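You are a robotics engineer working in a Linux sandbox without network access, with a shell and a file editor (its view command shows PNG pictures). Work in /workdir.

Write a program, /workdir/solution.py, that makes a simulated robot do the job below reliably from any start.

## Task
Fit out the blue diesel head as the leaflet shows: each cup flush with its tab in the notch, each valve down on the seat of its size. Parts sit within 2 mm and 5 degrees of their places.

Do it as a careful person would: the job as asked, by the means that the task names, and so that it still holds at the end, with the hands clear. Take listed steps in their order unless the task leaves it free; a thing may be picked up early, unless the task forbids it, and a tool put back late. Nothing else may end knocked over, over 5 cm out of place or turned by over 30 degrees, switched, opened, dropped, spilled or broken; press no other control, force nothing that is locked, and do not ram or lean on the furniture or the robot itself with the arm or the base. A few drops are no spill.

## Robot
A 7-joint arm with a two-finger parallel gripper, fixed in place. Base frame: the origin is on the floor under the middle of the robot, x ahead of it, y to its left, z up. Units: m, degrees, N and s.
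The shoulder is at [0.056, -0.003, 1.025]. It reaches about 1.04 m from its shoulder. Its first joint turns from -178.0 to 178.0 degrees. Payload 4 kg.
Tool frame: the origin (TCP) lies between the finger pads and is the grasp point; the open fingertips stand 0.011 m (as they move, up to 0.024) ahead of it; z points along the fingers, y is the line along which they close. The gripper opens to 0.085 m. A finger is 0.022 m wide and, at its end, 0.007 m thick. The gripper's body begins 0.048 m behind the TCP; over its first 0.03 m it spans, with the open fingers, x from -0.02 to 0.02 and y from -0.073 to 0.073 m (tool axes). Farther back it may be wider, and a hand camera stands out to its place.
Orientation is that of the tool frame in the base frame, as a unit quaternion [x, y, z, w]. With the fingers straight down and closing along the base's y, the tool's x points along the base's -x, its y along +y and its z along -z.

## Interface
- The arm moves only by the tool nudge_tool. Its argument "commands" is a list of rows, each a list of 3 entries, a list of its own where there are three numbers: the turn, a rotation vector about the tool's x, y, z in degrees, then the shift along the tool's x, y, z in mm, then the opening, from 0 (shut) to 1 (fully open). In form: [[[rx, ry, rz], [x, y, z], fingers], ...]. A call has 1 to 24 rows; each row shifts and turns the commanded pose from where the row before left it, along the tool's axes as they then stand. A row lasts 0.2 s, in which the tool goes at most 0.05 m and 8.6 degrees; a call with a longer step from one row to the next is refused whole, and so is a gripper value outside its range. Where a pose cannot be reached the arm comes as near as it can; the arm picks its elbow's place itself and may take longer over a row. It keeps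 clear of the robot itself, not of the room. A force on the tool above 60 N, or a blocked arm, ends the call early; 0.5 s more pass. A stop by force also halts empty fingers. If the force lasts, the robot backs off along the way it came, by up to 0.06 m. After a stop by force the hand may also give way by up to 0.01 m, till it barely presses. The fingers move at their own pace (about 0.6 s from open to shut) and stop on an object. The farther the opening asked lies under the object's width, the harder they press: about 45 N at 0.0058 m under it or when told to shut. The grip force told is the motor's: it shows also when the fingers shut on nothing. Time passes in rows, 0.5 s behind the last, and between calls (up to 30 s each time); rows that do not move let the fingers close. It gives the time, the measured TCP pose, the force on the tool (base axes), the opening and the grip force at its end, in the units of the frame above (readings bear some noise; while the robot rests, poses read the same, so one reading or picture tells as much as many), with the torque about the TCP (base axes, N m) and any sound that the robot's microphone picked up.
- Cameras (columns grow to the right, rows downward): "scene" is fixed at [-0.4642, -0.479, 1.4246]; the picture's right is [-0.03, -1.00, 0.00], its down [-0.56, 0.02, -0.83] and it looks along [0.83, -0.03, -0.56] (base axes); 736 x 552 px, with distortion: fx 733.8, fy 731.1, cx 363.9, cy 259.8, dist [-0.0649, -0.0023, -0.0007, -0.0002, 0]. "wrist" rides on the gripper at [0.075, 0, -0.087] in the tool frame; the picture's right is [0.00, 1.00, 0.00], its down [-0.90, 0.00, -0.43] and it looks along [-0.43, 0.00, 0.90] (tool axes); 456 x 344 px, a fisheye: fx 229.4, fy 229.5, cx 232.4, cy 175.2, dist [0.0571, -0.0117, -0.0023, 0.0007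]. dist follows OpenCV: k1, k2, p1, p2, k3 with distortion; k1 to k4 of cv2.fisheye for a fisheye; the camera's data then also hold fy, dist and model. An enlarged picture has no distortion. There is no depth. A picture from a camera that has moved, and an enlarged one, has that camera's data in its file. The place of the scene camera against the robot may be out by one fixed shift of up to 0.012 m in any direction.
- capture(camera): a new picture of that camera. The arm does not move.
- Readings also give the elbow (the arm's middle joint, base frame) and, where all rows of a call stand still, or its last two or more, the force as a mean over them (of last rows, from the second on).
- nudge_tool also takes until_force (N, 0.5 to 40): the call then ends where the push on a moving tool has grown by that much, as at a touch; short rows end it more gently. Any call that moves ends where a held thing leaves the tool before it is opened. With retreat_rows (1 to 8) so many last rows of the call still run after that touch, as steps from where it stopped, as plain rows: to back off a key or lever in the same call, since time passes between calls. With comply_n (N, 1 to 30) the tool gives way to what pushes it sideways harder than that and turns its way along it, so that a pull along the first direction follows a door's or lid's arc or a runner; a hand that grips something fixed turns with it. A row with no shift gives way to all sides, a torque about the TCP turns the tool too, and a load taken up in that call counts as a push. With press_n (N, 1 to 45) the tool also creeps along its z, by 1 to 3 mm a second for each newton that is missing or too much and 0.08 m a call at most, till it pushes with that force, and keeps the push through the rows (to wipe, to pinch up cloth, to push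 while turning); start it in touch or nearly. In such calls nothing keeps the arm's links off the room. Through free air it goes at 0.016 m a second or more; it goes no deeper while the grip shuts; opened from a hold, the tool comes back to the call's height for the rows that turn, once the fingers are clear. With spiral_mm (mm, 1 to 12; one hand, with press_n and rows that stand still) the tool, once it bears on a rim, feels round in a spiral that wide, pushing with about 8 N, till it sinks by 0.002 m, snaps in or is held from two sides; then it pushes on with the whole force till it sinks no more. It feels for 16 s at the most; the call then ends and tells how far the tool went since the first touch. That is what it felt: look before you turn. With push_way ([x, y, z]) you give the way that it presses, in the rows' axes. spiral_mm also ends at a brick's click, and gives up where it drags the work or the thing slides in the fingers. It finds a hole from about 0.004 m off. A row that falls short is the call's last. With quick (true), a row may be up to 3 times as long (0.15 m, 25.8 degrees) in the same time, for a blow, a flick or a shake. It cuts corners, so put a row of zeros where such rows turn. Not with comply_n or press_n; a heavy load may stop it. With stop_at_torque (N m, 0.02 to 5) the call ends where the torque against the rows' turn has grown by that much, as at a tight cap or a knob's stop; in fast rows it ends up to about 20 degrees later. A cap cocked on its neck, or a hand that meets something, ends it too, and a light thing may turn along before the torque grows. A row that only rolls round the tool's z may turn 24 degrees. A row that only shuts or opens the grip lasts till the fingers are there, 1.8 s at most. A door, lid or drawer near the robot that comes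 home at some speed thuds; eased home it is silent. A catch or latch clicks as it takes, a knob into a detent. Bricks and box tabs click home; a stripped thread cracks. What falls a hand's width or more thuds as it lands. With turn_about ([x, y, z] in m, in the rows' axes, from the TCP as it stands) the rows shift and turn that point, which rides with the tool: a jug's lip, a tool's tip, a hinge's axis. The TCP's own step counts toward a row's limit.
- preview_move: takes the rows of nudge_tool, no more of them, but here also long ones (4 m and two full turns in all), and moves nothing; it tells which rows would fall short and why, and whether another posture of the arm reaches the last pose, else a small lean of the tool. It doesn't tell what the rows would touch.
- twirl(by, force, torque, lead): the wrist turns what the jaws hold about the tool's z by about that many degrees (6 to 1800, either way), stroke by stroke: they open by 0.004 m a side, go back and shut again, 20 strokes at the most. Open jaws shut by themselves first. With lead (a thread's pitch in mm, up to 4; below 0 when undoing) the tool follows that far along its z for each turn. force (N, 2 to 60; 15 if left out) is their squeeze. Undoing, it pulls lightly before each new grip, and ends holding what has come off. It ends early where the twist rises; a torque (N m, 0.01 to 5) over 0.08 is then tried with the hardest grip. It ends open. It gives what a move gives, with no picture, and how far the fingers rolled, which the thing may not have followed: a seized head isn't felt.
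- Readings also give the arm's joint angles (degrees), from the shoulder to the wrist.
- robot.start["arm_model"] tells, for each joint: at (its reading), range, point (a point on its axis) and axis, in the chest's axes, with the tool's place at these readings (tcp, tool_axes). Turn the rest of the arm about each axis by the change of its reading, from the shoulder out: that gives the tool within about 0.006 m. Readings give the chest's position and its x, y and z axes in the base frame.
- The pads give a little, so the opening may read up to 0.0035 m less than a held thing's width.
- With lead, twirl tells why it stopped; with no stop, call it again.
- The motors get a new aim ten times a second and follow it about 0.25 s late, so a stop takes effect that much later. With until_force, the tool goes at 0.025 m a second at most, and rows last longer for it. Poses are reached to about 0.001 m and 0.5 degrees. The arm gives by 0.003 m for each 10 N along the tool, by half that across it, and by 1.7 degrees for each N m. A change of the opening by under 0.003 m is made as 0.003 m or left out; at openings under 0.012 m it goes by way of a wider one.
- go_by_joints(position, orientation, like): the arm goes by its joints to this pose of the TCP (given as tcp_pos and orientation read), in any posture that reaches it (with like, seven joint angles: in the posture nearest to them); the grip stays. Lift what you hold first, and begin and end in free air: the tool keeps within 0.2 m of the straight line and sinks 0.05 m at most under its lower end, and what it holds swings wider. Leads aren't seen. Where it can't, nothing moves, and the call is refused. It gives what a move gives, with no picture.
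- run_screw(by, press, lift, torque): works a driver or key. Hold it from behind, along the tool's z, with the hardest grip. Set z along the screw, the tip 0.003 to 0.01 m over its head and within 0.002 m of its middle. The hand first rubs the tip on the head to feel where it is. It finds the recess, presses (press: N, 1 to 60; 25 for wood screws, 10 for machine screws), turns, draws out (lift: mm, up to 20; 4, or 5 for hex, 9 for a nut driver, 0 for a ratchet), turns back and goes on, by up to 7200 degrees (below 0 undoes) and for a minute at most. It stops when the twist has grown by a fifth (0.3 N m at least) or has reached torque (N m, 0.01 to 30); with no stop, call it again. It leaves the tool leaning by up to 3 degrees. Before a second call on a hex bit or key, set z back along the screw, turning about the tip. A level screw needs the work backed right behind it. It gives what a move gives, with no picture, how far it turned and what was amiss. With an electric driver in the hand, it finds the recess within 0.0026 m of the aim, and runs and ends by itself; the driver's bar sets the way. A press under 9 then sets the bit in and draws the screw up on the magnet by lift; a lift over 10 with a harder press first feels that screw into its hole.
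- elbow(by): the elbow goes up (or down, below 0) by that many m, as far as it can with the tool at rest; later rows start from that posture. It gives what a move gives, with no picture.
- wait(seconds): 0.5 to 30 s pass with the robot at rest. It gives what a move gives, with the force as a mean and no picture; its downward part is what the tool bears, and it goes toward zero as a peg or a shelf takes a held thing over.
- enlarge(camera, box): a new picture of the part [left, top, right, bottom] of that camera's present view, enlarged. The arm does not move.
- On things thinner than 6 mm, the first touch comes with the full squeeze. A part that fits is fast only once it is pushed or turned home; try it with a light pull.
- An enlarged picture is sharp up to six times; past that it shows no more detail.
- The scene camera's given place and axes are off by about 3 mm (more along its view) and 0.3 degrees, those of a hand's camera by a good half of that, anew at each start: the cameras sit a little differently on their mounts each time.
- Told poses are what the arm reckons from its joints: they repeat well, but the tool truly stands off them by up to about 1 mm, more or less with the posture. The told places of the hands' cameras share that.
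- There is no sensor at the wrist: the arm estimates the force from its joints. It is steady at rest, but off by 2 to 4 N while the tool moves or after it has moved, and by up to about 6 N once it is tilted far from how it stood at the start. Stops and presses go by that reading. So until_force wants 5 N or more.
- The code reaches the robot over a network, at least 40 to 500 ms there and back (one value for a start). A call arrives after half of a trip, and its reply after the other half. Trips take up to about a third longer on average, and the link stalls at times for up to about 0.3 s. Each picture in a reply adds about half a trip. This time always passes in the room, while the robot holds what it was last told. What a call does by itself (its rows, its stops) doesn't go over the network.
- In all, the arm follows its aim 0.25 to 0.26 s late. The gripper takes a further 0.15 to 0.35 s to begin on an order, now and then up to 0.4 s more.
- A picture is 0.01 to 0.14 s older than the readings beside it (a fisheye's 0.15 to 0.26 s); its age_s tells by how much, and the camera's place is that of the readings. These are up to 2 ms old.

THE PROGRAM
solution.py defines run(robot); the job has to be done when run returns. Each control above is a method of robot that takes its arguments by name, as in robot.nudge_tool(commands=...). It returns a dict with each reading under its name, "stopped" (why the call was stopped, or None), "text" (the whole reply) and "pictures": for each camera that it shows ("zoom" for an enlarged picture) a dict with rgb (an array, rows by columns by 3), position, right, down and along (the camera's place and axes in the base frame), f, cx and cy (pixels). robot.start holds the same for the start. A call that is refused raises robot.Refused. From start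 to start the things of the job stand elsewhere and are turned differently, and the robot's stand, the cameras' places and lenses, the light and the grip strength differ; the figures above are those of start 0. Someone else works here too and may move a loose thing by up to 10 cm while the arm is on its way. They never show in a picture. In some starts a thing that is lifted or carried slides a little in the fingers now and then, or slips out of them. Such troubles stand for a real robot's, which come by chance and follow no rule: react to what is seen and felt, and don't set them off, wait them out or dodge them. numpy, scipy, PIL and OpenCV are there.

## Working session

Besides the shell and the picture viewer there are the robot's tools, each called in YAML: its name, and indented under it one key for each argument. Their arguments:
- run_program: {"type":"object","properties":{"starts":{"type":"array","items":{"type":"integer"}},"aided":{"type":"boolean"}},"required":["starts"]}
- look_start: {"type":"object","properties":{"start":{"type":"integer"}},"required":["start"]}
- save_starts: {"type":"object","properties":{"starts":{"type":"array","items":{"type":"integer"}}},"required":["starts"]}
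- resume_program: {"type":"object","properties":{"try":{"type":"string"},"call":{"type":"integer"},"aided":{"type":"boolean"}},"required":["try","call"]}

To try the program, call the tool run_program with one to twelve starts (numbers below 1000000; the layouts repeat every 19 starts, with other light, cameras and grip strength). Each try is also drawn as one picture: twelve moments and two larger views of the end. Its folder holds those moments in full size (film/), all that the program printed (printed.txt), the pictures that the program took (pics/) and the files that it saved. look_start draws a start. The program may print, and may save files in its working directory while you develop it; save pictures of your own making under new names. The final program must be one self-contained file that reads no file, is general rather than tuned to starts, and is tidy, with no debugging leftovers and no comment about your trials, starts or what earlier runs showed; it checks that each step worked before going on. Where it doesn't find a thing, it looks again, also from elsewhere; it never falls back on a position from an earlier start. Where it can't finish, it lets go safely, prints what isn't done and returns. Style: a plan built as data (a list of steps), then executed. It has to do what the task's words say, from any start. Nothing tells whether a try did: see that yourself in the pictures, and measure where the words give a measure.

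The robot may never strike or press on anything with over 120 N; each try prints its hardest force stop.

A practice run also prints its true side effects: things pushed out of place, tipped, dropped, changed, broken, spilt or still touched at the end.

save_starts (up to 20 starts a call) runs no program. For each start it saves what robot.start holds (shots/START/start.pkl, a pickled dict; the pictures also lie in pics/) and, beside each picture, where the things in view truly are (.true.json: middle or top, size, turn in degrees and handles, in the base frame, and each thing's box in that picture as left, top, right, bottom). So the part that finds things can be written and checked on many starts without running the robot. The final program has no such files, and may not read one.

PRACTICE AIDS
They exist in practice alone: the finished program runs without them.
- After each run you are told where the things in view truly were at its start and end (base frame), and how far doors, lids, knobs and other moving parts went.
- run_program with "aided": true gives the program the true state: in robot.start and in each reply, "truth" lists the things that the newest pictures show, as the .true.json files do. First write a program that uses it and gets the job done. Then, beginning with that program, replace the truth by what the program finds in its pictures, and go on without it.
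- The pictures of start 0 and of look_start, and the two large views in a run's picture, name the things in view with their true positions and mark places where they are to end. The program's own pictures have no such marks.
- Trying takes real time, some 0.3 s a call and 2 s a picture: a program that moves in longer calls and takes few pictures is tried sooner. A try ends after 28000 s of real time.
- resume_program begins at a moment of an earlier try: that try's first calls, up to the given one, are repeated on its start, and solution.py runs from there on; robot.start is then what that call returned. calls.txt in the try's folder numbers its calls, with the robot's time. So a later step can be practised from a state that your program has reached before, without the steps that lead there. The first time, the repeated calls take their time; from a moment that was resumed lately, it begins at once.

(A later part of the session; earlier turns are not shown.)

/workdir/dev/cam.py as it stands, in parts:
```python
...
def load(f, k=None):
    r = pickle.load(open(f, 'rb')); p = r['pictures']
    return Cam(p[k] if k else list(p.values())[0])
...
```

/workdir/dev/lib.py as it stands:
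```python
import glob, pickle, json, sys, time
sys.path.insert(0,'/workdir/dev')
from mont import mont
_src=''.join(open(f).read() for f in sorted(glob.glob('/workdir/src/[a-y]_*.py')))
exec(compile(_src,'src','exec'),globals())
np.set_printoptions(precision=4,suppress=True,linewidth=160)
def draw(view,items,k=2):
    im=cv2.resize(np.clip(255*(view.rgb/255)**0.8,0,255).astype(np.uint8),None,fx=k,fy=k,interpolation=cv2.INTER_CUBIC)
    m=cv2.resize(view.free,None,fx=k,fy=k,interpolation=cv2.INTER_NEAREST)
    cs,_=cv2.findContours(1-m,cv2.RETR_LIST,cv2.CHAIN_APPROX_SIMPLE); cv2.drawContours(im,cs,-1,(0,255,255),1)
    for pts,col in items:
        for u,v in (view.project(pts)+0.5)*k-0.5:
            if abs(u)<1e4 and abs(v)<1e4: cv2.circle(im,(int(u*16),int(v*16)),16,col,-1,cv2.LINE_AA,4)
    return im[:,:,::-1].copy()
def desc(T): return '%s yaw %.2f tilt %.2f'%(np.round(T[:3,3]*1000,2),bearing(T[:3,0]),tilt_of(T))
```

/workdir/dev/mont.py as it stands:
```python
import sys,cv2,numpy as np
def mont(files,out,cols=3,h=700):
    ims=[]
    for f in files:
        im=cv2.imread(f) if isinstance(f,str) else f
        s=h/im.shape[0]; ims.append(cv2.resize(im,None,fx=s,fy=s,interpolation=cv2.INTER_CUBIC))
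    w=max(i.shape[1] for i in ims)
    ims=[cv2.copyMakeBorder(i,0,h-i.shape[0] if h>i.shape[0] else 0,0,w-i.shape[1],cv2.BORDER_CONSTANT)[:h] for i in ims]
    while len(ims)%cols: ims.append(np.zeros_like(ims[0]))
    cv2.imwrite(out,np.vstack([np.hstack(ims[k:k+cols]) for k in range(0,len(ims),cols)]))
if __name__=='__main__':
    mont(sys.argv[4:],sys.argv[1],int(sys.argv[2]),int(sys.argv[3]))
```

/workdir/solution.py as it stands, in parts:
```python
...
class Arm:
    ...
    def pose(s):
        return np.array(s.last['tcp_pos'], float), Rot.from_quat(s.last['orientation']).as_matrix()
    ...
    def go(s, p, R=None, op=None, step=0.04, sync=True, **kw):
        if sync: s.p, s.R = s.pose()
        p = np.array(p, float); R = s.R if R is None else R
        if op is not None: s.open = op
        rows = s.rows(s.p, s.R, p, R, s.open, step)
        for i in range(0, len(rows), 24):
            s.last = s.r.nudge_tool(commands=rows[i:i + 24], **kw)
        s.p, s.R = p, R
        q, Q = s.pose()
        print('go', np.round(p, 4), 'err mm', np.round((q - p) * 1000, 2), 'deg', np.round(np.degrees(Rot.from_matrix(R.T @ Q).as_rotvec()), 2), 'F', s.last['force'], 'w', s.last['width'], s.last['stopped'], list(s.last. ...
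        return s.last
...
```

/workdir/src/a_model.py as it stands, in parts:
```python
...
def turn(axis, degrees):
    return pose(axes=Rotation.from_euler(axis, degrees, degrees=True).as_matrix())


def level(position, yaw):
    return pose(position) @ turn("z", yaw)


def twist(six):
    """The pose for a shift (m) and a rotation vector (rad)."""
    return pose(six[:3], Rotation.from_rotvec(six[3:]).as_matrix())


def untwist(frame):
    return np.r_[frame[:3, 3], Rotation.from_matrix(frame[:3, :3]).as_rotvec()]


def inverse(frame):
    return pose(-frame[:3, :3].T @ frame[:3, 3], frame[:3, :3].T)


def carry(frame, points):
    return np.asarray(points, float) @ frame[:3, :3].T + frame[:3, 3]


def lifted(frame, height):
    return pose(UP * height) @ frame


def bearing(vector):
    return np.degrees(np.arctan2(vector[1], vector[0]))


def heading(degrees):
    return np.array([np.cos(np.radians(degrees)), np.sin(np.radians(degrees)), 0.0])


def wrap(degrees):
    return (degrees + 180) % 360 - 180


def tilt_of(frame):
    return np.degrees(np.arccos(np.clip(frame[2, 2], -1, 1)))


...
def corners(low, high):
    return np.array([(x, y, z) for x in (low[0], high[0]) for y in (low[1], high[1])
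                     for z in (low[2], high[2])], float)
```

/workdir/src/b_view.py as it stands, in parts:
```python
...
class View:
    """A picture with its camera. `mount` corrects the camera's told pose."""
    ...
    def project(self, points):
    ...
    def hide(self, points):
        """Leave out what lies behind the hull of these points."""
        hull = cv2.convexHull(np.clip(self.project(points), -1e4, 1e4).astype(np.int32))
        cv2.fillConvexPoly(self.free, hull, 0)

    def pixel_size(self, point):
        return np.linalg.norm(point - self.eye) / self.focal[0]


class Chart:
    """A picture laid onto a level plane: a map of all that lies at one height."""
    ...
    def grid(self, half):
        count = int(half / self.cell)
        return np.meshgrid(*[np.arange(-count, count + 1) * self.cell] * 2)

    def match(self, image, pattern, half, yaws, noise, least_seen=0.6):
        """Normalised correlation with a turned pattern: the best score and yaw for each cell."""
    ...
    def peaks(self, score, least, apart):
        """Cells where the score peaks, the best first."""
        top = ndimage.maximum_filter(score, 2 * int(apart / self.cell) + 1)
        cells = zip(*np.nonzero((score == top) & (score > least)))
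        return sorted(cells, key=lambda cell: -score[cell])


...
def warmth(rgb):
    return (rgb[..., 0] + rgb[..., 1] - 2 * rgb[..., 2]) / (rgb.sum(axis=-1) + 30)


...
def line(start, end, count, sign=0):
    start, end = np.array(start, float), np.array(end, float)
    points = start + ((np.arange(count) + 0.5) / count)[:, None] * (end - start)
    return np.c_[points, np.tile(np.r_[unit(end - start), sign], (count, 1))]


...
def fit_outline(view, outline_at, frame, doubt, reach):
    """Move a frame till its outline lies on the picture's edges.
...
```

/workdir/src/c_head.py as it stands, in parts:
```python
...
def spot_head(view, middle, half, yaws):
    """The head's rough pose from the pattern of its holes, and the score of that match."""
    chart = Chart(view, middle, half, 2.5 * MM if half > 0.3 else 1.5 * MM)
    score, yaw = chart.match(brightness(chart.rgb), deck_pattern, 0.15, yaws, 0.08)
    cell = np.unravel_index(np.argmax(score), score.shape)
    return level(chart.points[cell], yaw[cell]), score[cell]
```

```bash
cd /workdir; df -h . | tail -1; cat > src/d_parts.py <<'EOF'

# ---------------------------------------------------------------- the parts in pictures

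def cup_pattern(x, y):
    brass = (np.hypot(x, y) < CUP.radius) | ((x > 0) & (x < TAB_END) & (np.abs(y) < TAB_HALF))
    slot = np.hypot(x - SLOT_X, np.maximum(np.abs(y) - SLOT_HALF, 0)) < SLOT_RADIUS
    return 1.0 * (brass & ~slot), np.where(np.hypot(x, y) < 11 * MM, 3.0, np.hypot(x, y) < 20 * MM)


def flanks(frame, eye, radius, top, bottom, count):
    """The outline of an upright cylinder from the eye: its two sides and its lower end."""
    toward = carry(inverse(frame), eye)
    facing, far = bearing(toward), np.hypot(*toward[:2])
    if far < 1.5 * radius:
        return np.zeros((0, 7)), np.zeros((0, 7))
    half = np.degrees(np.arccos(radius / far))
    sides = [line(heading(facing + s * half) * radius - UP * top,
                  heading(facing + s * half) * radius - UP * bottom, count) for s in (-1, 1)]
    return np.vstack(sides), arc(0, 0, -bottom, radius, 24, 0, facing - 0.8 * half, facing + 0.8 * half)


def cup_outline(frame, eye):
    near, far = SLOT_X + SLOT_RADIUS, SLOT_X - SLOT_RADIUS
    return np.vstack([
        arc(0, 0, 0, CUP.radius, 70, 0, 14, 346),
        arc(SLOT_X, SLOT_HALF, 0, 0.98 * SLOT_RADIUS, 10, 1, 0, 180),
        arc(SLOT_X, -SLOT_HALF, 0, 0.98 * SLOT_RADIUS, 10, 1, 180, 360),
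        line((near, -SLOT_HALF, 0), (near, SLOT_HALF, 0), 6, 1),
        line((far, SLOT_HALF, 0), (far, -SLOT_HALF, 0), 6, 1),
        line((15 * MM, -TAB_HALF, 0), (17.8 * MM, -TAB_HALF, 0), 6),
        line((17.8 * MM, TAB_HALF, 0), (15 * MM, TAB_HALF, 0), 6)])


def outline_of(kind, eye, whole):
    """What to fit of a part: its top face, and with `whole` also its body down to the end."""
    def outline(frame):
        top = cup_outline(frame, eye) if kind is CUP else arc(0, 0, 0, kind.radius, 80)
        if not whole:
            return top
        if kind is CUP:
            return np.vstack([top, flanks(frame, eye, kind.radius, 0, kind.length, 1)[1]])
        return np.vstack([top, *flanks(frame, eye, STEM_RADIUS, 45 * MM, kind.length, 30)])
    return outline


def hull_of(kind, frame, margin):
    """Points round a part's top and round its lower end."""
    foot = kind.radius if kind is CUP else STEM_RADIUS
    return carry(frame, np.vstack([arc(0, 0, 0, kind.radius + margin, 12)[:, :3],
                                   arc(0, 0, -kind.length, foot + margin, 12)[:, :3]]))


def ring_score(chart, radius):
    """For each cell: how much of a circle round it runs along edges."""
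    root = np.sqrt(chart.rgb + 4)
    layers = cv2.GaussianBlur(np.dstack([root.mean(axis=2), root[..., 0] - root[..., 2]]), (0, 0), 0.7)
    down, right = np.gradient(layers, axis=(0, 1))
    norm = cv2.erode(chart.seen, np.ones((3, 3))) / (np.sum(right ** 2 + down ** 2, axis=2) + 0.2 ** 2)
    x, y = chart.grid(radius + 4 * chart.cell)
    ring = np.exp(-0.5 * ((np.hypot(x, y) - radius) / (0.6 * chart.cell)) ** 2)
    wave = ring / ring.sum() * np.exp(2j * np.arctan2(y, x))
    return (cv2.filter2D(np.sum(right ** 2 - down ** 2, axis=2) * norm, -1, wave.real)
            + cv2.filter2D(np.sum(2 * right * down, axis=2) * norm, -1, wave.imag))


def spot_parts(view, kind, middle, half):
    """Likely upright parts with their tops at the height of `middle`, the likeliest first."""
    chart = Chart(view, middle, half + 25 * MM, float(np.clip(view.pixel_size(middle), 0.7 * MM, 1.4 * MM)))
    if kind is CUP:
        brass = np.sqrt(chart.rgb + 4) @ np.array([0.5, 1.0, -1.0], np.float32)
        score, yaw = chart.match(brass, cup_pattern, 20 * MM, np.arange(0, 360, 10), 0.4, 0.8)
        score[cv2.blur(warmth(chart.rgb), (9, 9)) < 0.1] = 0
    else:
        score = ring_score(chart, kind.radius)
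        yaw = 0 * score
    return [(level(chart.points[cell], yaw[cell]), score[cell])
            for cell in chart.peaks(score, 0.55 if kind is CUP else 0.4, 15 * MM)]

EOF
cat > src/e_hand.py <<'EOF'

# ---------------------------------------------------------------- the hand

FULL_OPENING = 85 * MM
FINGERTIP = 24 * MM
FLIP = turn("x", 180)
WRIST_TURN = 160    # the hand may turn this far either way from having its camera face outward


class Trouble(Exception):
    """A step did not work out."""


def stance(position, yaw, lean=0.0):
    """A tool pose: fingers down, the camera toward `yaw`, the fingers leaning away from it."""
    return level(position, yaw) @ FLIP @ turn("y", -lean)


def yaw_of(tool):
    return bearing(tool[:3, 1]) + 90


def hand_blocks(width):
    """The hand as blocks of points in the tool frame: fingers, links, body, camera, rear box."""
    gap = width / 2 / MM
    spans = [((-11, s * gap, -14), (11, s * (gap + 10), 24)) for s in (-1, 1)]
    spans += [((-14, s * gap, -26), (14, s * (gap + 33), -9)) for s in (-1, 1)]
    spans += [((-20, -70, -85), (20, 70, -26)), ((-38, -38, -150), (38, 38, -80)),
              ((-53, -16, -125), (-30, 16, -82)), ((62, -15, -120), (100, 15, -79)),
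              ((38, -47, -170), (80, 47, -120))]
    return [np.stack(np.meshgrid(*np.linspace(low, high, 5).T), -1).reshape(-1, 3) * MM for low, high in spans]


class Hand:
    """The arm with its gripper and cameras, moved by poses in the base frame."""

    def __init__(self, robot):
        self.robot = robot
        self.mount = np.eye(4)
        self.opening = 1.0
        self.note(robot.start)
        model, chest = robot.start["arm_model"], np.array(robot.start["chest position"])
        joints = np.array(model["point"]) + chest
        self.shoulder = np.r_[joints[0, :2], joints[1, 2]]
        self.span = np.linalg.norm(joints[3] - joints[1]) + np.linalg.norm(joints[5] - joints[3])
        self.wrist = np.linalg.norm(np.array(model["tcp"]) + chest - joints[5])
        self.lens = robot.start["pictures"]["wrist"]
        self.camera = inverse(self.pose) @ View(self.lens).told

    def note(self, reply):
        self.reply = reply
        self.pose = pose(reply["tcp_pos"], Rotation.from_quat(reply["orientation"]).as_matrix())
        self.width = reply["width"]
        return reply

    # reach

    def outward(self, point):
        return bearing(point - self.shoulder)

    def swing(self, tool):
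        return wrap(yaw_of(tool) - self.outward(tool[:3, 3] - self.wrist * tool[:3, 2]))

    def slack(self, tool):
        """How much farther out the wrist could go at this height."""
        wrist = tool[:3, 3] - self.wrist * tool[:3, 2] - self.shoulder
        return np.sqrt(max((self.span - 8 * MM) ** 2 - wrist[2] ** 2, 0)) - np.hypot(*wrist[:2])

    def reaches(self, tool):
        return self.slack(tool) >= 0 and abs(self.swing(tool)) <= WRIST_TURN

    def drawn_in(self, tool):
        """The pose, brought in toward the shoulder as far as the arm's length asks."""
        for _ in range(3):
            tool = pose(heading(self.outward(tool[:3, 3])) * min(self.slack(tool), 0)) @ tool
        return tool

    # motion

    def send(self, rows, **options):
        """Run rows of (turn, shift); tells whether they all ran."""
        rows = [[[float(v) for v in spin], [float(v) for v in shift], self.opening] for spin, shift in rows]
        for first in range(0, len(rows), 24):
            if self.note(self.robot.nudge_tool(commands=rows[first:first + 24], **options))["stopped"]:
                return False
        return True

    def rest(self, count=1, **options):
        return self.send([(np.zeros(3), np.zeros(3))] * count, **options)

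    def path(self, start, goal, step):
        """Poses along a straight line, turning the way round that the wrist allows."""
        swing = self.swing(goal) - self.swing(start)
        spin = swing + wrap(yaw_of(goal) - yaw_of(start) - swing)
        rest = untwist(inverse(start) @ turn("z", -spin) @ goal)[3:]
        way = goal[:3, 3] - start[:3, 3]
        count = int(max(np.linalg.norm(way) / step, (abs(spin) + np.degrees(np.linalg.norm(rest))) / 7)) + 1
        return [pose(start[:3, 3] + share * way,
                     (turn("z", share * spin) @ start @ twist(np.r_[0, 0, 0, share * rest]))[:3, :3])
                for share in np.arange(1, count + 1) / count]

    def follow(self, poses, **options):
        steps = [untwist(inverse(a) @ b) for a, b in zip([self.pose] + poses, poses + poses[-1:])]
        return self.send([(np.degrees(step[3:]), step[:3] / MM) for step in steps], **options)

    def move(self, goal, step=25 * MM, **options):
        return self.follow(self.path(self.pose, goal, step), **options)

    def shift(self, way, step, **options):
        return self.move(pose(way) @ self.pose, step, **options)

    def travel(self, goal, height):
        """Rise to that height, cross over and come down to the goal."""
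        stops = [self.pose] + [self.drawn_in(lifted(end, max(height - end[2, 3], 0)))
                               for end in (self.pose, goal)] + [goal]
        poses = []
        for leg, (start, end) in enumerate(zip(stops, stops[1:])):
            if leg == 1:
                poses += [self.drawn_in(p) for p in self.path(start, end, 28 * MM)]
            elif not np.allclose(start, end, atol=1e-4):
                poses += self.path(start, end, 20 * MM)
        if not self.follow(poses):
            raise Trouble("the arm was stopped on its way: " + self.reply["stopped"])

    def settle(self, goal, point, within):
        """Creep till a point of the tool frame stands over its goal; the joints move in small jerks."""
        for _ in range(10):
            miss = carry(goal, point) - carry(self.pose, point)
            skew = np.degrees(np.linalg.norm(untwist(inverse(self.pose) @ goal)[3:]))
            if np.hypot(*miss[:2]) < within and abs(miss[2]) < 1.2 * MM and skew < 0.45:
                return
            if skew < 0.35:
                self.shift(0.7 * miss, 4 * MM)
            else:
                self.move(goal, 4 * MM)

    def set_jaws(self, width):
        self.opening = float(np.clip(width / FULL_OPENING, 0, 1))
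        self.rest()

    # sight

    def masked(self, picture):
        view = View(picture, self.mount)
        view.bare = view.free.copy()
        for block in hand_blocks(self.width)[:5]:
            view.hide(carry(self.pose, block))
        return view

    def glance(self):
        """The hand camera's whole picture."""
        return self.masked(self.robot.capture(camera="wrist")["pictures"]["wrist"])

    def study(self, points):
        """An enlarged picture of these points from the hand camera."""
        view = View(self.lens)
        view.pose = self.pose @ self.camera @ self.mount
        pixels, size = view.project(points), np.array(view.free.shape[::-1])
        low, high = np.clip(pixels.min(axis=0), 0, size), np.clip(pixels.max(axis=0), 0, size)
        half = np.clip((high - low) / 2, 30, size / 2)
        middle = np.clip((low + high) / 2, half, size - half)
        box = [int(v) for v in np.r_[middle - half, middle + half]]
        return self.masked(self.robot.enlarge(camera="wrist", box=box)["pictures"]["zoom"])

    def lookout(self, point, height, swing=-140, lean=15):
        """A pose at that height from which the camera looks down on the point, past the fingers."""
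        tool = stance((0, 0, height), self.outward(point) + swing, lean)
        eye = carry(tool, self.camera[:3, 3])
        over = point + heading(yaw_of(tool)) * 0.3 * (eye[2] - point[2])
        return self.drawn_in(pose((over - eye) * (1, 1, 0)) @ tool)

EOF
cat > src/f_job.py <<'EOF'

# ---------------------------------------------------------------- the job

class Job:
    def __init__(self, robot):
        self.robot = robot
        self.hand = Hand(robot)
        self.head = None
        self.sighted = {}

    @property
    def deck(self):
        return self.head[2, 3]

    @property
    def bench(self):
        return self.deck - DECK_OVER_BENCH

    def travel(self, goal, held=None):
        self.hand.travel(goal, self.deck + 50 * MM + (held.length - 15 * MM if held else 0))

    # the head

    def find_head(self):
        hand, height = self.hand, BENCH_HEIGHT + DECK_OVER_BENCH
        scene = View(self.robot.start["pictures"]["scene"])
        middle = scene.eye + scene.pose[:3, 2] * (height - scene.eye[2]) / scene.pose[2, 2]
        self.head, score = spot_head(scene, middle, 0.6, np.arange(0, 360, 4))
        if score < 0.5:
            raise Trouble("the head was not found")
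        for kind in (CUP, LARGE, SMALL):
            self.sighted[kind] = self.spot(scene, kind, self.head[:3, 3], 0.45)
        self.travel(hand.lookout(self.head[:3, 3], self.deck + 0.08))
        view = hand.glance()
        self.head, score = spot_head(view, self.head[:3, 3], 0.2, bearing(self.head[:3, 0]) + np.arange(-6, 7, 2))
        self.head, share = fit_outline(view, deck_outline, self.head, (3, 3, 5, 0.3, 0.3, 2), 4 * MM)
        log("head", desc(self.head), score, share)

    def calibrate(self):
        """Find how the hand camera sits on its mount, from views of the deck with the hand turned."""
        hand, seen = self.hand, []
        for swing, lean in ((-150, 25), (-100, 0), (-30, 0), (-80, 20), (-150, 5)):
            self.travel(hand.lookout(self.head[:3, 3], self.deck + 0.07, swing, lean))
            view = hand.study(carry(self.head, corners((-0.09, -0.055, 0), (0.09, 0.055, 0))))
            head, share = fit_outline(view, deck_outline, self.head, (4, 4, 4, 1, 1, 1), 6 * MM)
            log("cal", desc(head), share)
            if share > 0.6:
                seen.append((view.told, inverse(view.pose) @ head))
        if len(seen) < 3:
            raise Trouble("the deck could not be measured")
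        rough = self.head
        spread = np.r_[[0.4 * MM] * 3, [np.radians(0.06)] * 3]
        play = np.r_[[1.5 * MM] * 3, [np.radians(0.2)] * 3]

        def misses(state):
            mount, head = twist(state[:6]), rough @ twist(state[6:])
            return np.concatenate([state[:6] / play] + [
                untwist(inverse(head) @ told @ mount @ relative) / spread for told, relative in seen])

        result = least_squares(misses, np.zeros(12), x_scale=1e-3, loss="soft_l1", f_scale=2)
        hand.mount, self.head = twist(result.x[:6]), rough @ twist(result.x[6:])
        log("mount", result.x[:3] / MM, np.degrees(result.x[3:6]), desc(self.head), np.round(result.fun[6:], 1))

    def feel_deck(self):
        """Touch the deck with the fingertips: the pictures leave its height least sure."""
        hand = self.hand
        spot = carry(self.head, (CYLINDERS[2] / 2, POCKET_Y - 3 * MM, FINGERTIP + 8 * MM))
        hand.set_jaws(0)
        self.travel(stance(spot, hand.outward(spot) - 150))
        if hand.shift(-UP * 14 * MM, 0.7 * MM, until_force=5):
            raise Trouble("the deck was not felt where it was seen")
        rise = hand.pose[2, 3] - FINGERTIP - self.deck
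        log("felt", rise / MM, hand.reply["force"])
        self.head = lifted(self.head, rise)
        hand.mount = inverse(hand.camera) @ pose((0, 0, -rise)) @ hand.camera @ hand.mount
        hand.shift(UP * 20 * MM, 10 * MM)

    def over_head(self, point, margin=0.0):
        return bool(np.all(np.abs(carry(inverse(self.head), point)[:2]) < np.array(DECK_HALF) + margin))

    def place_of(self, kind, cylinder, head):
        return head @ level((CYLINDERS[cylinder] + kind.place[0], kind.place[1], 0), 90)

    # finding parts

    def spot(self, view, kind, middle, half):
        """Likely parts of a kind that wait on the bench, before or beside the head."""
        middle = np.r_[middle[:2], self.bench + kind.stands]
        found = [(frame, score) for frame, score in spot_parts(view, kind, middle, half)
                 if not self.over_head(frame[:3, 3], 15 * MM)
                 and carry(inverse(self.head), frame[:3, 3])[1] > -DECK_HALF[1]]
        log("spot", kind.name, [(np.round(f[:2, 3], 3).tolist(), round(float(s), 2)) for f, s in found[:8]])
        return [frame for frame, _ in found[:6]]

    def measure(self, kind, guess):
        """The exact pose of an upright part near the guess, or None if none is there."""
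        view = self.hand.study(carry(guess, arc(0, 0, 0, 32 * MM, 8)[:, :3]))
        for frame, score in spot_parts(view, kind, guess[:3, 3], 12 * MM)[:2]:
            frame, share = fit_outline(view, outline_of(kind, view.eye, False), frame,
                                       (2, 2, 0.5, 0.3, 0.3, 10 if kind is CUP else 0), 1.5 * MM)
            log("measure", kind.name, desc(frame), score, share)
            if share > 0.65 and np.linalg.norm(frame[:3, 3] - guess[:3, 3]) < 20 * MM:
                return frame
        return None

    def search_places(self, kind):
        """Where to look: where the kind was sighted, then what the scene camera shows, then all along."""
        yield from [frame[:3, 3] for frame in self.sighted[kind][:3]]
        scene = View(self.robot.capture(camera="scene")["pictures"]["scene"])
        yield from [frame[:3, 3] for frame in self.spot(scene, kind, self.head[:3, 3], 0.45)[:3]]
        for x, y in ((0, 0.15), (-0.18, 0.15), (0.18, 0.15), (0.22, 0.02), (-0.22, 0.02)):
            yield carry(self.head, (x, y, kind.stands - DECK_OVER_BENCH))

    def find(self, kind):
        hand = self.hand
        for point in self.search_places(kind):
            self.travel(hand.lookout(point, self.deck + 0.09))
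            view = hand.glance()
            near = {other: self.spot(view, other, point, 0.2) for other in (CUP, LARGE, SMALL)}
            for guess in sorted(near[kind][:3], key=lambda frame: np.linalg.norm(frame[:3, 3] - point)):
                part = self.measure(kind, guess)
                if part is not None:
                    others = [(other, frame) for other in near for frame in near[other] if frame is not guess]
                    self.sighted[kind] = [frame for other, frame in others if other is kind]
                    return part, others
        raise Trouble(f"no {kind.name} was found")

    # gripping

    def clearance(self, tool, width, others):
        """The least distance between the hand and the things that stand about."""
        points = carry(tool, np.vstack(hand_blocks(width)))
        local = np.abs(carry(inverse(self.head), points)[:, :2])
        gaps = [np.maximum(np.max(local - np.array(DECK_HALF) - 5 * MM, axis=1), points[:, 2] - self.deck),
                np.maximum(np.max(local - np.array(DECK_HALF) - 20 * MM, axis=1), points[:, 2] - self.bench - 14 * MM)]
        for kind, frame in others:
            away = np.linalg.norm(points[:, :2] - frame[:2, 3], axis=1)
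            gaps.append(np.maximum(away - kind.radius, points[:, 2] - frame[2, 3]))
            if kind is not CUP:
                gaps.append(np.maximum(away - 34 * MM, points[:, 2] - self.bench - 40 * MM))
        return float(np.min(gaps))

    def choose_grip(self, kind, part, others, cylinders):
        """The best tool pose in the part's frame, and the cylinder that it then can go to."""
        hand, options = self.hand, []
        if kind is CUP:
            turns, leans = np.r_[-36:37:6, 144:217:6], (0, 8, 16, 24)
        else:
            turns = hand.outward(part[:3, 3]) - bearing(part[:3, 0]) + np.array([-145, -130, -115, -100])
            leans = (20, 26)
        for angle in turns:
            for lean in leans:
                grip = stance((0, 0, 0), angle, lean) @ pose((0, 0, -(14 + 0.1 * lean) * MM))
                if not (hand.reaches(part @ grip) and hand.reaches(lifted(part @ grip, 45 * MM))):
                    continue
                room = self.clearance(part @ grip, 2 * kind.radius + 12 * MM, others)
                cost = 0.1 * lean + max(12 - room / MM, 0) ** 2 + (0.03 * abs(wrap(angle - 10)) if kind is CUP else 0)
                fits = [c for c in cylinders if kind is not CUP or hand.reaches(
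                    lifted(self.place_of(kind, c, self.head) @ grip, kind.length + 15 * MM))]
                if room > 2 * MM:
                    options.append((cost + (0 if fits else 40), angle, lean, room, grip, fits[0] if fits else None))
        if not options:
            raise Trouble(f"there is no room to grip the {kind.name}")
        best = min(options, key=lambda option: option[0])
        log("grip", best[:4], best[5])
        return best[4:]

    def pick(self, kind, part, grip):
        """Grip the part and lift it clear; gives its pose in the tool frame."""
        hand = self.hand
        hand.opening = (2 * kind.radius + 12 * MM) / FULL_OPENING
        self.travel(lifted(part @ grip, 35 * MM))
        now = self.measure(kind, part)
        if now is None:
            raise Trouble(f"the {kind.name} is no longer where it was")
        part = level(now[:3, 3], bearing((now if kind is CUP else part)[:3, 0]))
        part[2, 3] = self.bench + kind.stands
        goal = part @ grip
        hand.move(lifted(goal, 16 * MM))
        if not hand.move(goal, 3 * MM, until_force=7):
            raise Trouble(f"the fingers met something beside the {kind.name}")
        hand.settle(goal, inverse(grip)[:3, 3], 0.5 * MM)
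        held = inverse(hand.pose) @ part
        hand.set_jaws(0)
        log("gripped", hand.width, hand.reply["force"], held[:3, 3] / MM)
        if abs(hand.width - 2 * kind.radius + 1 * MM) > 3 * MM:
            raise Trouble(f"the {kind.name} is not between the fingers")
        hand.shift(UP * (20 * MM if kind is CUP else 45 * MM), 6 * MM)
        return held

    def in_hand(self, kind, held):
        """The part's pose in the tool frame, as the camera sees it now."""
        hand = self.hand
        if abs(hand.width - 2 * kind.radius + 1 * MM) > 3 * MM:
            raise Trouble(f"the {kind.name} has slipped out of the fingers")
        view = hand.study(hull_of(kind, hand.pose @ held, 10 * MM))
        view.free = view.bare
        frame, share = fit_outline(view, outline_of(kind, view.eye, True), hand.pose @ held,
                                   (2, 2, 2, 2, 2, 3 if kind is CUP else 0), 2 * MM)
        new = inverse(hand.pose) @ frame
        log("in hand", kind.name, new[:3, 3] / MM, "moved", untwist(inverse(held) @ new)[:3] / MM, np.degrees(untwist(inverse(held) @ new)[3:]), share)
        return new

    def head_here(self, kind, place, part):
        """The head's pose as the camera sees it from here, so that the arm's own errors drop out."""
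        view = self.hand.study(carry(self.head, corners((-0.06, -0.05, 0), (0.06, 0.062, 0))
                                     + (carry(inverse(self.head), place[:3, 3])[0], 0, 0)))
        view.hide(hull_of(kind, part, 2 * MM))
        head, share = fit_outline(view, deck_outline, self.head, (1.5, 1.5, 1, 0.1, 0.1, 0.2), 2.5 * MM)
        log("head here", (head[:3, 3] - self.head[:3, 3]) / MM, desc(head), share)
        return head if share > 0.5 else self.head

    def tool_for(self, kind, held, place):
        """The tool pose that brings the held part to that place."""
        if kind is CUP:
            return place @ inverse(held)
        upright = level(place[:3, 3], 0) @ inverse(held)
        return level(place[:3, 3], self.hand.outward(place[:3, 3]) - 148 - yaw_of(upright)) @ inverse(held)

    def insert(self, kind, held, cylinder):
        hand = self.hand
        mouth = 0.0 if kind is CUP else -GUIDE_DEPTH
        place = self.place_of(kind, cylinder, self.head)
        self.travel(lifted(self.tool_for(kind, held, place), kind.length + 8 * MM), kind)
        held = self.in_hand(kind, held)
        place = self.place_of(kind, cylinder, self.head_here(kind, place, hand.pose @ held))
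        home = self.tool_for(kind, held, place)
        foot = carry(held, -UP * kind.length)
        hand.move(lifted(home, kind.length + mouth + 3 * MM), 8 * MM)
        hand.settle(lifted(home, kind.length + mouth + 2 * MM), foot, 0.25 * MM)
        log("settled", (carry(hand.pose, foot) - place[:3, 3]) / MM)

        def depth():
            return place[2, 3] + mouth - carry(hand.pose, foot)[2]

        ok = hand.shift(-UP * (5 * MM - depth()), 0.6 * MM, until_force=5)
        log("first", ok, depth() / MM, hand.reply["force"], (carry(hand.pose, foot) - place[:3, 3]) / MM)
        if depth() < 3 * MM:
            hand.rest(4, press_n=8, spiral_mm=3, push_way=[float(v) for v in -hand.pose[2, :3]])
            log("spiral", depth() / MM, hand.reply["force"], (carry(hand.pose, foot) - place[:3, 3]) / MM, hand.reply["stopped"])
        if depth() < 3 * MM:
            raise Trouble(f"the {kind.name} does not go in")
        room = carry(hand.pose, hand_blocks(hand.width)[0])[:, 2].min() - place[2, 3] - 0.5 * MM
        if room > 1 * MM:
            ok = hand.shift(-UP * room, 3 * MM, until_force=8)
        log("down", ok, room / MM, depth() / MM, hand.reply["force"])
        hand.set_jaws(2 * kind.radius + 10 * MM)
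        hand.shift(UP * 30 * MM, 10 * MM)

    def check(self, kind, cylinder):
        hand = self.hand
        place = self.place_of(kind, cylinder, self.head)
        view = hand.study(carry(self.head, corners((-0.06, -0.05, 0), (0.06, 0.062, 0))
                                + (carry(inverse(self.head), place[:3, 3])[0], 0, 0)))
        head, share = fit_outline(view, deck_outline, self.head, (1.5, 1.5, 1, 0.1, 0.1, 0.2), 2.5 * MM)
        place = self.place_of(kind, cylinder, head)
        frame, fits = fit_outline(view, outline_of(kind, view.eye, False), place,
                                  (0.2, 0.2, 3, 0.5, 0.5, 3 if kind is CUP else 0), 3 * MM)
        off = untwist(inverse(place) @ frame)
        log("check", kind.name, cylinder, off[:3] / MM, np.degrees(off[3:]), share, fits)

    def set_down(self, kind, held, others):
        """Stand a cup on a free spot, turned so that it can be gripped the right way."""
        hand, options = self.hand, []
        want = bearing(self.head[:3, 1]) + 30
        for x in np.arange(-0.16, 0.1, 0.02):
            for y in (0.14, 0.16, 0.18):
                spot = carry(self.head, (x, y, kind.stands - DECK_OVER_BENCH))
                room = min([np.linalg.norm(f[:2, 3] - spot[:2]) - (0 if k is CUP else 0.04) for k, f in others] + [0.08])
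                for yaw in want + np.arange(-90, 91, 15):
                    tool = level(spot, yaw) @ inverse(held)
                    if hand.reaches(lifted(tool, 45 * MM)):
                        options.append((abs(yaw - want) / 1500 - room + 0.05 * np.hypot(x, y - 0.16), tool))
        tool = min(options, key=lambda option: option[0])[1]
        self.travel(lifted(tool, 12 * MM), kind)
        hand.shift(-UP * 15 * MM, 1 * MM, until_force=5)
        self.sighted[kind].insert(0, hand.pose @ held)
        hand.set_jaws(2 * kind.radius + 12 * MM)
        hand.shift(UP * 30 * MM, 10 * MM)

    def fit(self, kind, free):
        for _ in range(4):
            try:
                part, others = self.find(kind)
                grip, cylinder = self.choose_grip(kind, part, others, free)
                held = self.pick(kind, part, grip)
                if cylinder is None:
                    self.set_down(kind, self.in_hand(kind, held), others)
                    continue
                self.insert(kind, held, cylinder)
                self.check(kind, cylinder)
                free.remove(cylinder)
                return
            except Trouble as trouble:
                log("TROUBLE", trouble, self.hand.reply["time_s"])
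                if "slipped" in str(trouble) or "stopped" in str(trouble) or "go in" in str(trouble):
                    raise
                self.hand.set_jaws(0.05)


def run(robot):
    job = Job(robot)
    job.find_head()
    job.calibrate()
    job.feel_deck()
    try:
        for kind in (CUP, LARGE, SMALL):
            free = [0, 1, 2]
            for _ in range(3):
                job.fit(kind, free)
    except Trouble:
        job.hand.glance()
        job.robot.capture(camera="scene")
    job.travel(job.hand.lookout(carry(job.head, (0, 0.05, 0)), job.deck + 0.12))
    job.hand.glance()
EOF
cat > src/z_dev.py <<'EOF'

# ---- development hooks
import pickle as _pk, os as _os
np.set_printoptions(precision=2, suppress=True, linewidth=200)
_S = dict(n=0, t=0.0, k=0, pic=None)
def desc(T): return '%s yaw %.2f tilt %.2f' % (np.round(T[:3, 3] * 1000, 2), bearing(T[:3, 0]), tilt_of(T))
def log(*a): print('[%d %.0fs]' % (_S['n'], _S['t']), *[('%.3f' % x if isinstance(x, (float, np.floating)) else x) for x in a])
class _Rec:
    def __init__(s, r): s._r = r; s.start = r.start; s.Refused = r.Refused; s.f = open('calls.pkl', 'wb'); s.keep('start', {}, r.start)
    def keep(s, name, kw, rep):
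        d = {k: v for k, v in rep.items() if k != 'pictures'}
        d['pictures'] = {c: dict(p, rgb=cv2.imencode('.png', np.asarray(p['rgb']))[1]) for c, p in (rep.get('pictures') or {}).items()}
        _pk.dump((_S['n'], name, kw, d), s.f); s.f.flush()
    def __getattr__(s, name):
        fn = getattr(s._r, name)
        def call(**kw):
            rep = fn(**kw); _S['n'] += 1; _S['t'] = rep.get('time_s', _S['t']); s.keep(name, kw, rep)
            t = rep.get('text', '')
            extra = [l for l in t.split('\n') if l.startswith(('out of reach', 'sound', 'heard')) or 'sound' in l or 'left the' in l or 'leaves' in l]
            if extra: log('NOTE', name, extra)
            return rep
        return call
_run = run
def run(robot): _run(_Rec(robot))
EOF
cat > dev/build.sh <<'EOF'
#!/bin/bash
cd /workdir
if [ "$1" = final ]; then python3 dev/final.py; else cat src/[a-z]_*.py > solution.py; fi
python3 -m py_compile solution.py && wc -l solution.py
EOF
chmod +x dev/build.sh; dev/build.sh
cat > dev/t5.py <<'EOF'
from lib import *
for i in range(0,19,2):
    s=pickle.load(open(f'/workdir/shots/{i}/start.pkl','rb'))
    tr=json.load(open(f'/workdir/shots/{i}/pics/000_scene.true.json'))['things']
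    for cam in ('scene','wrist'):
      v=View(s['pictures'][cam]); out=[]
      for k,n in ((CUP,'cup'),(LARGE,'large'),(SMALL,'small')):
        T=np.array([t['centre'][:2] for t in tr if n in t['name']])
        f=spot_parts(v,k,np.array([0.25,-0.55,0.74+k.stands]),0.3)
        out.append(n+' '+' '.join('%s%.2f'%('*' if np.linalg.norm(T-F[:2,3],axis=1).min()<0.02 else '',sc) for F,sc in f[:6]))
      print(i,cam,' | '.join(out))
EOF
cd dev; time python3 t5.py
```

```text
/dev/vda        252G  1.4G   80G   2% /
917 solution.py
0 scene cup *0.94 *0.91 *0.91 0.60 0.59 0.58 | large *0.95 *0.93 *0.91 0.58 0.56 0.53 | small 0.90 0.89 *0.88 0.88 0.88 *0.87
0 wrist cup *0.92 *0.92 *0.89 0.65 0.61 0.59 | large *0.80 *0.78 *0.73 0.60 0.55 0.55 | small 0.89 0.87 0.87 0.87 0.87 0.86
2 scene cup *0.94 *0.94 *0.94 0.60 0.58 | large *0.95 *0.93 *0.92 0.64 0.57 0.54 | small *0.97 *0.94 0.91 0.91 0.90 0.89
2 wrist cup *0.86 *0.84 0.67 0.63 *0.63 0.57 | large *0.71 *0.70 *0.69 0.60 0.60 0.55 | small 0.87 0.84 0.75 *0.72 0.71 0.67
4 scene cup *0.95 *0.95 *0.94 0.61 0.57 0.56 | large *0.97 *0.96 *0.96 0.60 0.55 0.52 | small *0.94 0.91 0.90 0.90 0.89 0.88
4 wrist cup *0.92 *0.91 *0.90 0.73 0.66 0.65 | large *0.89 *0.88 *0.76 0.60 0.58 0.55 | small 0.89 *0.86 0.85 0.84 0.84 0.82
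6 scene cup *0.95 *0.94 *0.94 0.60 0.57 0.57 | large *0.94 *0.92 *0.91 0.63 0.63 0.58 | small 0.89 0.86 0.86 0.83 0.83 *0.83
6 wrist cup *0.92 *0.91 *0.90 0.62 0.61 0.60 | large *0.81 *0.78 *0.70 0.56 0.55 0.52 | small 0.87 0.85 0.85 0.84 0.82 0.81
8 scene cup *0.92 *0.90 *0.86 0.70 0.69 0.68 | large *0.96 *0.96 *0.95 0.76 0.69 0.62 | small *0.94 0.92 0.92 0.91 *0.91 *0.90
8 wrist cup *0.92 *0.90 0.58 | large *0.86 *0.80 *0.74 0.52 0.51 0.47 | small 0.84 *0.84 0.83 0.66 0.63 0.62
10 scene cup *0.96 *0.95 *0.95 0.65 0.61 0.58 | large *0.95 *0.88 *0.79 0.63 0.63 0.60 | small *0.89 0.88 0.87 0.86 0.85 0.85
10 wrist cup *0.83 0.65 0.60 0.59 0.58 0.55 | large *0.78 *0.73 0.63 0.57 0.51 0.49 | small *0.85 0.75 0.71 0.65 0.63 0.61
12 scene cup *0.95 *0.94 *0.93 0.59 0.58 0.57 | large *0.89 *0.88 *0.83 0.64 0.63 0.60 | small 0.91 0.88 0.87 0.86 0.84 0.84
12 wrist cup *0.80 *0.80 0.65 0.58 0.58 0.57 | large *0.77 0.59 0.52 0.50 *0.49 0.46 | small *0.87 0.67 0.62 0.60 0.58 0.50
14 scene cup *0.94 *0.93 *0.91 0.61 0.58 0.57 | large *0.92 *0.88 *0.87 0.70 0.59 0.58 | small 0.91 0.91 0.89 0.89 0.89 0.87
14 wrist cup *0.87 *0.86 *0.67 0.65 0.64 0.58 | large *0.89 *0.87 *0.74 0.55 0.52 0.52 | small 0.91 *0.91 0.79 0.66 0.64 0.60
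16 scene cup *0.96 *0.95 *0.94 0.63 0.57 | large *0.94 *0.93 *0.92 0.67 0.63 0.63 | small 0.90 0.89 0.88 0.87 0.87 0.85
16 wrist cup *0.91 *0.90 *0.85 0.64 0.60 0.60 | large *0.79 *0.78 *0.74 0.64 0.57 0.56 | small 0.91 0.89 0.89 0.89 0.89 0.88
18 scene cup *0.96 *0.95 *0.94 0.68 0.64 0.62 | large *0.90 *0.83 *0.81 0.65 0.62 0.59 | small *0.91 0.86 0.85 0.85 0.82 0.82
18 wrist cup *0.85 *0.84 *0.82 0.67 0.64 0.63 | large *0.88 *0.80 *0.75 0.65 0.63 0.62 | small *0.90 0.89 0.88 0.84 0.83 0.81
real	0m44.681s
user	0m44.192s
sys	0m0.570s
```

```bash
cd /workdir; python3 - <<'EOF'
p='src/d_parts.py'; s=open(p).read()
s=s.replace("""        score = ring_score(chart, kind.radius)
        yaw = 0 * score
""","""        score = ring_score(chart, kind.radius)
        score[cv2.blur(warmth(chart.rgb), (13, 13)) > 0.22] = 0
        yaw = 0 * score
""")
s=s.replace("0.55 if kind is CUP else 0.4","0.66 if kind is CUP else 0.55")
open(p,'w').write(s)
EOF
dev/build.sh
```

```text
918 solution.py
```

run_program:
  starts: [0]
  aided: true

```text
start 0: the program ran to its end; ended at 178 s after 118 calls; force stops 0; side effects: none; picture: runs/006_start0/film.png
truly, at the start (base frame, m): large intake valve middle [0.329, -0.446, 0.795], turned -139.0 degrees; small exhaust valve middle [0.371, -0.41, 0.795], turned -139.0 degrees; precombustion cup middle [0.206, -0.569, 0.749], turned -86.0 degrees; large intake valve middle [0.335, -0.369, 0.795], turned -139.0 degrees; small exhaust valve middle [0.287, -0.482, 0.795], turned -139.0 degrees; precombustion cup middle [0.156, -0.616, 0.749], turned -154.0 degrees; large intake valve middle [0.252, -0.441, 0.795], turned -139.0 degrees; small exhaust valve middle [0.294, -0.405, 0.795], turned -139.0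 degrees; precombustion cup middle [0.136, -0.787, 0.749], turned -68.0 degrees; valve block middle [0.311, -0.426, 0.76], turned -139.0 degrees
truly, at the end (base frame, m): large intake valve middle [0.329, -0.446, 0.795], turned -143.0 degrees; small exhaust valve middle [0.371, -0.41, 0.795], turned -139.0 degrees; precombustion cup middle [0.361, -0.545, 0.846], turned -135.0 degrees; large intake valve middle [0.335, -0.369, 0.795], turned -139.0 degrees; small exhaust valve middle [0.287, -0.482, 0.795], turned -139.0 degrees; precombustion cup middle [0.248, -0.658, 0.846], turned -130.0 degrees; large intake valve middle [0.252, -0.441, 0.795], turned -139.0 degrees; small exhaust valve middle [0.294, -0.405, 0.795], turned -139.0 degrees; precombustion cup middle [0.136, -0.787, 0.749], turned -68.0 degrees; leaflet middle [0.46, -0.75, 0.873], turned -137.0 degrees; valve block middle [0.311, -0.426, 0.76], turned -139.0 degrees; new gear middle [0.066, -0.903, 0.778], turned -135.0 degrees
, -1.0, -0.2] [ 0.01  0.5  14.94]
[62 102s] in hand cup [-1.01  1.51 16.64] moved [-1.61 -0.08 -1.54] [1.   0.32 0.1 ] 0.667
[63 102s] head here [ 0.33 -0.02 -0.08] [ 326.12 -622.7   854.82] yaw 45.17 tilt 0.10 0.889
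[74 113s] settled [-0.68  0.49  2.56]
[75 116s] first False 1.743 [-1.2, -2.1, 1.0] [-0.78  0.59 -1.74]
[76 120s] spiral 9.321 [-0.6, -0.2, 1.5] [ 0.26 -1.43 -9.32] stopped in row 4: it sank and bears again, or is held from two sides; the commanded pose is now the measured one
[76 120s] down False -0.815 9.321 [-0.6, -0.2, 1.5]
[79 122s] check cup 2 [-0.28  0.16 -0.44] [-0.4  -0.53 -0.24] 0.896 1.000
[83 134s] spot cup [([0.137, -0.786], 0.95)]
[83 134s] spot large valve []
[83 134s] spot small valve []
[84 134s] measure cup [ 138.43 -786.17  757.68] yaw -158.97 tilt 0.10 0.951 0.982
[84 134s] TROUBLE there is no room to grip the cup 134.300
[86 137s] spot cup [([0.138, -0.786], 0.95)]
[88 141s] spot cup [([0.137, -0.785], 0.95)]
[88 141s] spot large valve []
[88 141s] spot small valve []
[89 141s] measure cup [ 138.62 -786.13  757.55] yaw -158.96 tilt 0.10 0.955 1.000
[89 141s] TROUBLE there is no room to grip the cup 140.800
[91 143s] spot cup [([0.138, -0.786], 0.95)]
[93 147s] spot cup [([0.137, -0.785], 0.95)]
[93 147s] spot large valve []
[93 147s] spot small valve []
[94 147s] measure cup [ 138.47 -785.94  757.46] yaw -158.97 tilt 0.12 0.952 1.000
[94 147s] TROUBLE there is no room to grip the cup 147.000
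[96 150s] spot cup [([0.138, -0.786], 0.95)]
[98 153s] spot cup [([0.137, -0.785], 0.95)]
[98 153s] spot large valve []
[98 153s] spot small valve []
[99 153s] measure cup [ 138.36 -786.29  757.27] yaw -158.93 tilt 0.20 0.957 1.000
[99 153s] TROUBLE there is no room to grip the cup 153.100
[102 159s] spot cup []
[102 159s] spot large valve [([0.336, -0.37], 0.9), ([0.329, -0.447], 0.87)]
[102 159s] spot small valve [([0.371, -0.411], 0.78), ([0.287, -0.483], 0.75), ([0.326, -0.448], 0.6), ([0.294, -0.406], 0.58)]
[103 159s] measure large valve [ 330.66 -447.03  839.76] yaw 0.00 tilt 0.53 0.874 1.000
[103 159s] grip (14.085405483302042, np.float64(-188.8010711851155), 20, 0.008523593021048595) 0
[105 163s] measure large valve [ 331.68 -446.78  841.07] yaw -0.00 tilt 0.73 0.851 0.838
[112 171s] gripped 0.035 [-1.3, 1.0, 0.9] [ 0.17 -0.48 16.19]
[113 172s] NOTE nudge_tool ['stopped in row 6: the held thing left the tool; the commanded pose is now the measured one']
[114 176s] TROUBLE the large valve has slipped out of the fingers 176.400
```

```bash
cd /workdir; grep -v spot runs/006_start0/printed.txt | cut -c1-220 | head -90
```

```text
[2 10s] head [ 325.17 -620.03  853.37] yaw 45.22 tilt 0.27 0.626 0.667
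[4 12s] cal [ 326.27 -620.78  853.47] yaw 45.15 tilt 0.26 0.859
[6 15s] cal [ 323.58 -620.91  853.94] yaw 45.12 tilt 0.07 0.808
[8 18s] cal [ 323.54 -623.94  854.14] yaw 45.14 tilt 0.10 0.818
[10 22s] cal [ 324.19 -621.79  854.12] yaw 45.23 tilt 0.17 0.866
[12 25s] cal [ 326.01 -620.06  854.53] yaw 45.21 tilt 0.19 0.833
[12 25s] mount [-1.95  1.56 -0.47] [-0.11 -0.   -0.  ] [ 325.79 -622.68  855.37] yaw 45.17 tilt 0.09 [-0.4 -0.3 -0.8  1.2  0.2 -0.4 -0.2  0.9 -0.6 -2.1 -0.1 -0.8 -0.2  0.2 -0.2  0.   0.3 -0.5  0.2 -0.9  0.6  0.6 -0.4  1.
[15 34s] felt -0.469 [0.2, -0.2, 0.9]
[19 38s] measure cup [ 138.44 -786.39  757.26] yaw -158.98 tilt 0.17 0.954 0.991
[19 38s] TROUBLE there is no room to grip the cup 38.400
[23 44s] measure cup [ 157.7  -617.69  757.65] yaw 116.80 tilt 0.08 0.967 0.930
[23 44s] grip (np.float64(0.8600000000000001), np.int64(12), 8, 0.017044783292313685) 0
[25 48s] measure cup [ 157.88 -617.86  757.17] yaw 116.98 tilt 0.14 0.894 0.991
[28 52s] gripped 0.028 [-1.0, -1.4, 2.5] [-0.27  0.02 15.28]
[31 57s] in hand cup [-1.12 -0.07 17.27] moved [-1.11 -0.14 -1.85] [-0.34  1.06  0.  ] 0.688
[32 57s] head here [-0.31  0.15  0.16] [ 325.48 -622.53  855.06] yaw 45.12 tilt 0.10 0.885
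[43 68s] settled [0.44 0.53 1.69]
[44 72s] first True 3.502 [1.4, -2.5, 1.4] [ 1.07 -0.52 -3.5 ]
[45 73s] down True 5.967 9.996 [2.8, -4.3, 2.7]
[48 76s] check cup 0 [-0.25 -0.13 -0.7 ] [ 0.16 -0.35  4.56] 0.886 0.947
[51 78s] measure cup [ 208.98 -568.83  757.54] yaw -176.33 tilt 0.10 0.956 0.982
[51 78s] grip (np.float64(2.1799999999999997), np.int64(-36), 8, 0.014085960485069552) 2
[53 82s] measure cup [ 208.81 -568.31  757.33] yaw -176.70 tilt 0.04 0.867 0.947
[57 88s] gripped 0.028 [-0.6, -1.0, -0.2] [ 0.01  0.5  14.94]
[62 102s] in hand cup [-1.01  1.51 16.64] moved [-1.61 -0.08 -1.54] [1.   0.32 0.1 ] 0.667
[63 102s] head here [ 0.33 -0.02 -0.08] [ 326.12 -622.7   854.82] yaw 45.17 tilt 0.10 0.889
[74 113s] settled [-0.68  0.49  2.56]
[75 116s] first False 1.743 [-1.2, -2.1, 1.0] [-0.78  0.59 -1.74]
[76 120s] spiral 9.321 [-0.6, -0.2, 1.5] [ 0.26 -1.43 -9.32] stopped in row 4: it sank and bears again, or is held from two sides; the commanded pose is now the measured one
[76 120s] down False -0.815 9.321 [-0.6, -0.2, 1.5]
[79 122s] check cup 2 [-0.28  0.16 -0.44] [-0.4  -0.53 -0.24] 0.896 1.000
[84 134s] measure cup [ 138.43 -786.17  757.68] yaw -158.97 tilt 0.10 0.951 0.982
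[84 134s] TROUBLE there is no room to grip the cup 134.300
[89 141s] measure cup [ 138.62 -786.13  757.55] yaw -158.96 tilt 0.10 0.955 1.000
[89 141s] TROUBLE there is no room to grip the cup 140.800
[94 147s] measure cup [ 138.47 -785.94  757.46] yaw -158.97 tilt 0.12 0.952 1.000
[94 147s] TROUBLE there is no room to grip the cup 147.000
[99 153s] measure cup [ 138.36 -786.29  757.27] yaw -158.93 tilt 0.20 0.957 1.000
[99 153s] TROUBLE there is no room to grip the cup 153.100
[103 159s] measure large valve [ 330.66 -447.03  839.76] yaw 0.00 tilt 0.53 0.874 1.000
[103 159s] grip (14.085405483302042, np.float64(-188.8010711851155), 20, 0.008523593021048595) 0
[105 163s] measure large valve [ 331.68 -446.78  841.07] yaw -0.00 tilt 0.73 0.851 0.838
[112 171s] gripped 0.035 [-1.3, 1.0, 0.9] [ 0.17 -0.48 16.19]
[113 172s] NOTE nudge_tool ['stopped in row 6: the held thing left the tool; the commanded pose is now the measured one']
[114 176s] TROUBLE the large valve has slipped out of the fingers 176.400
```

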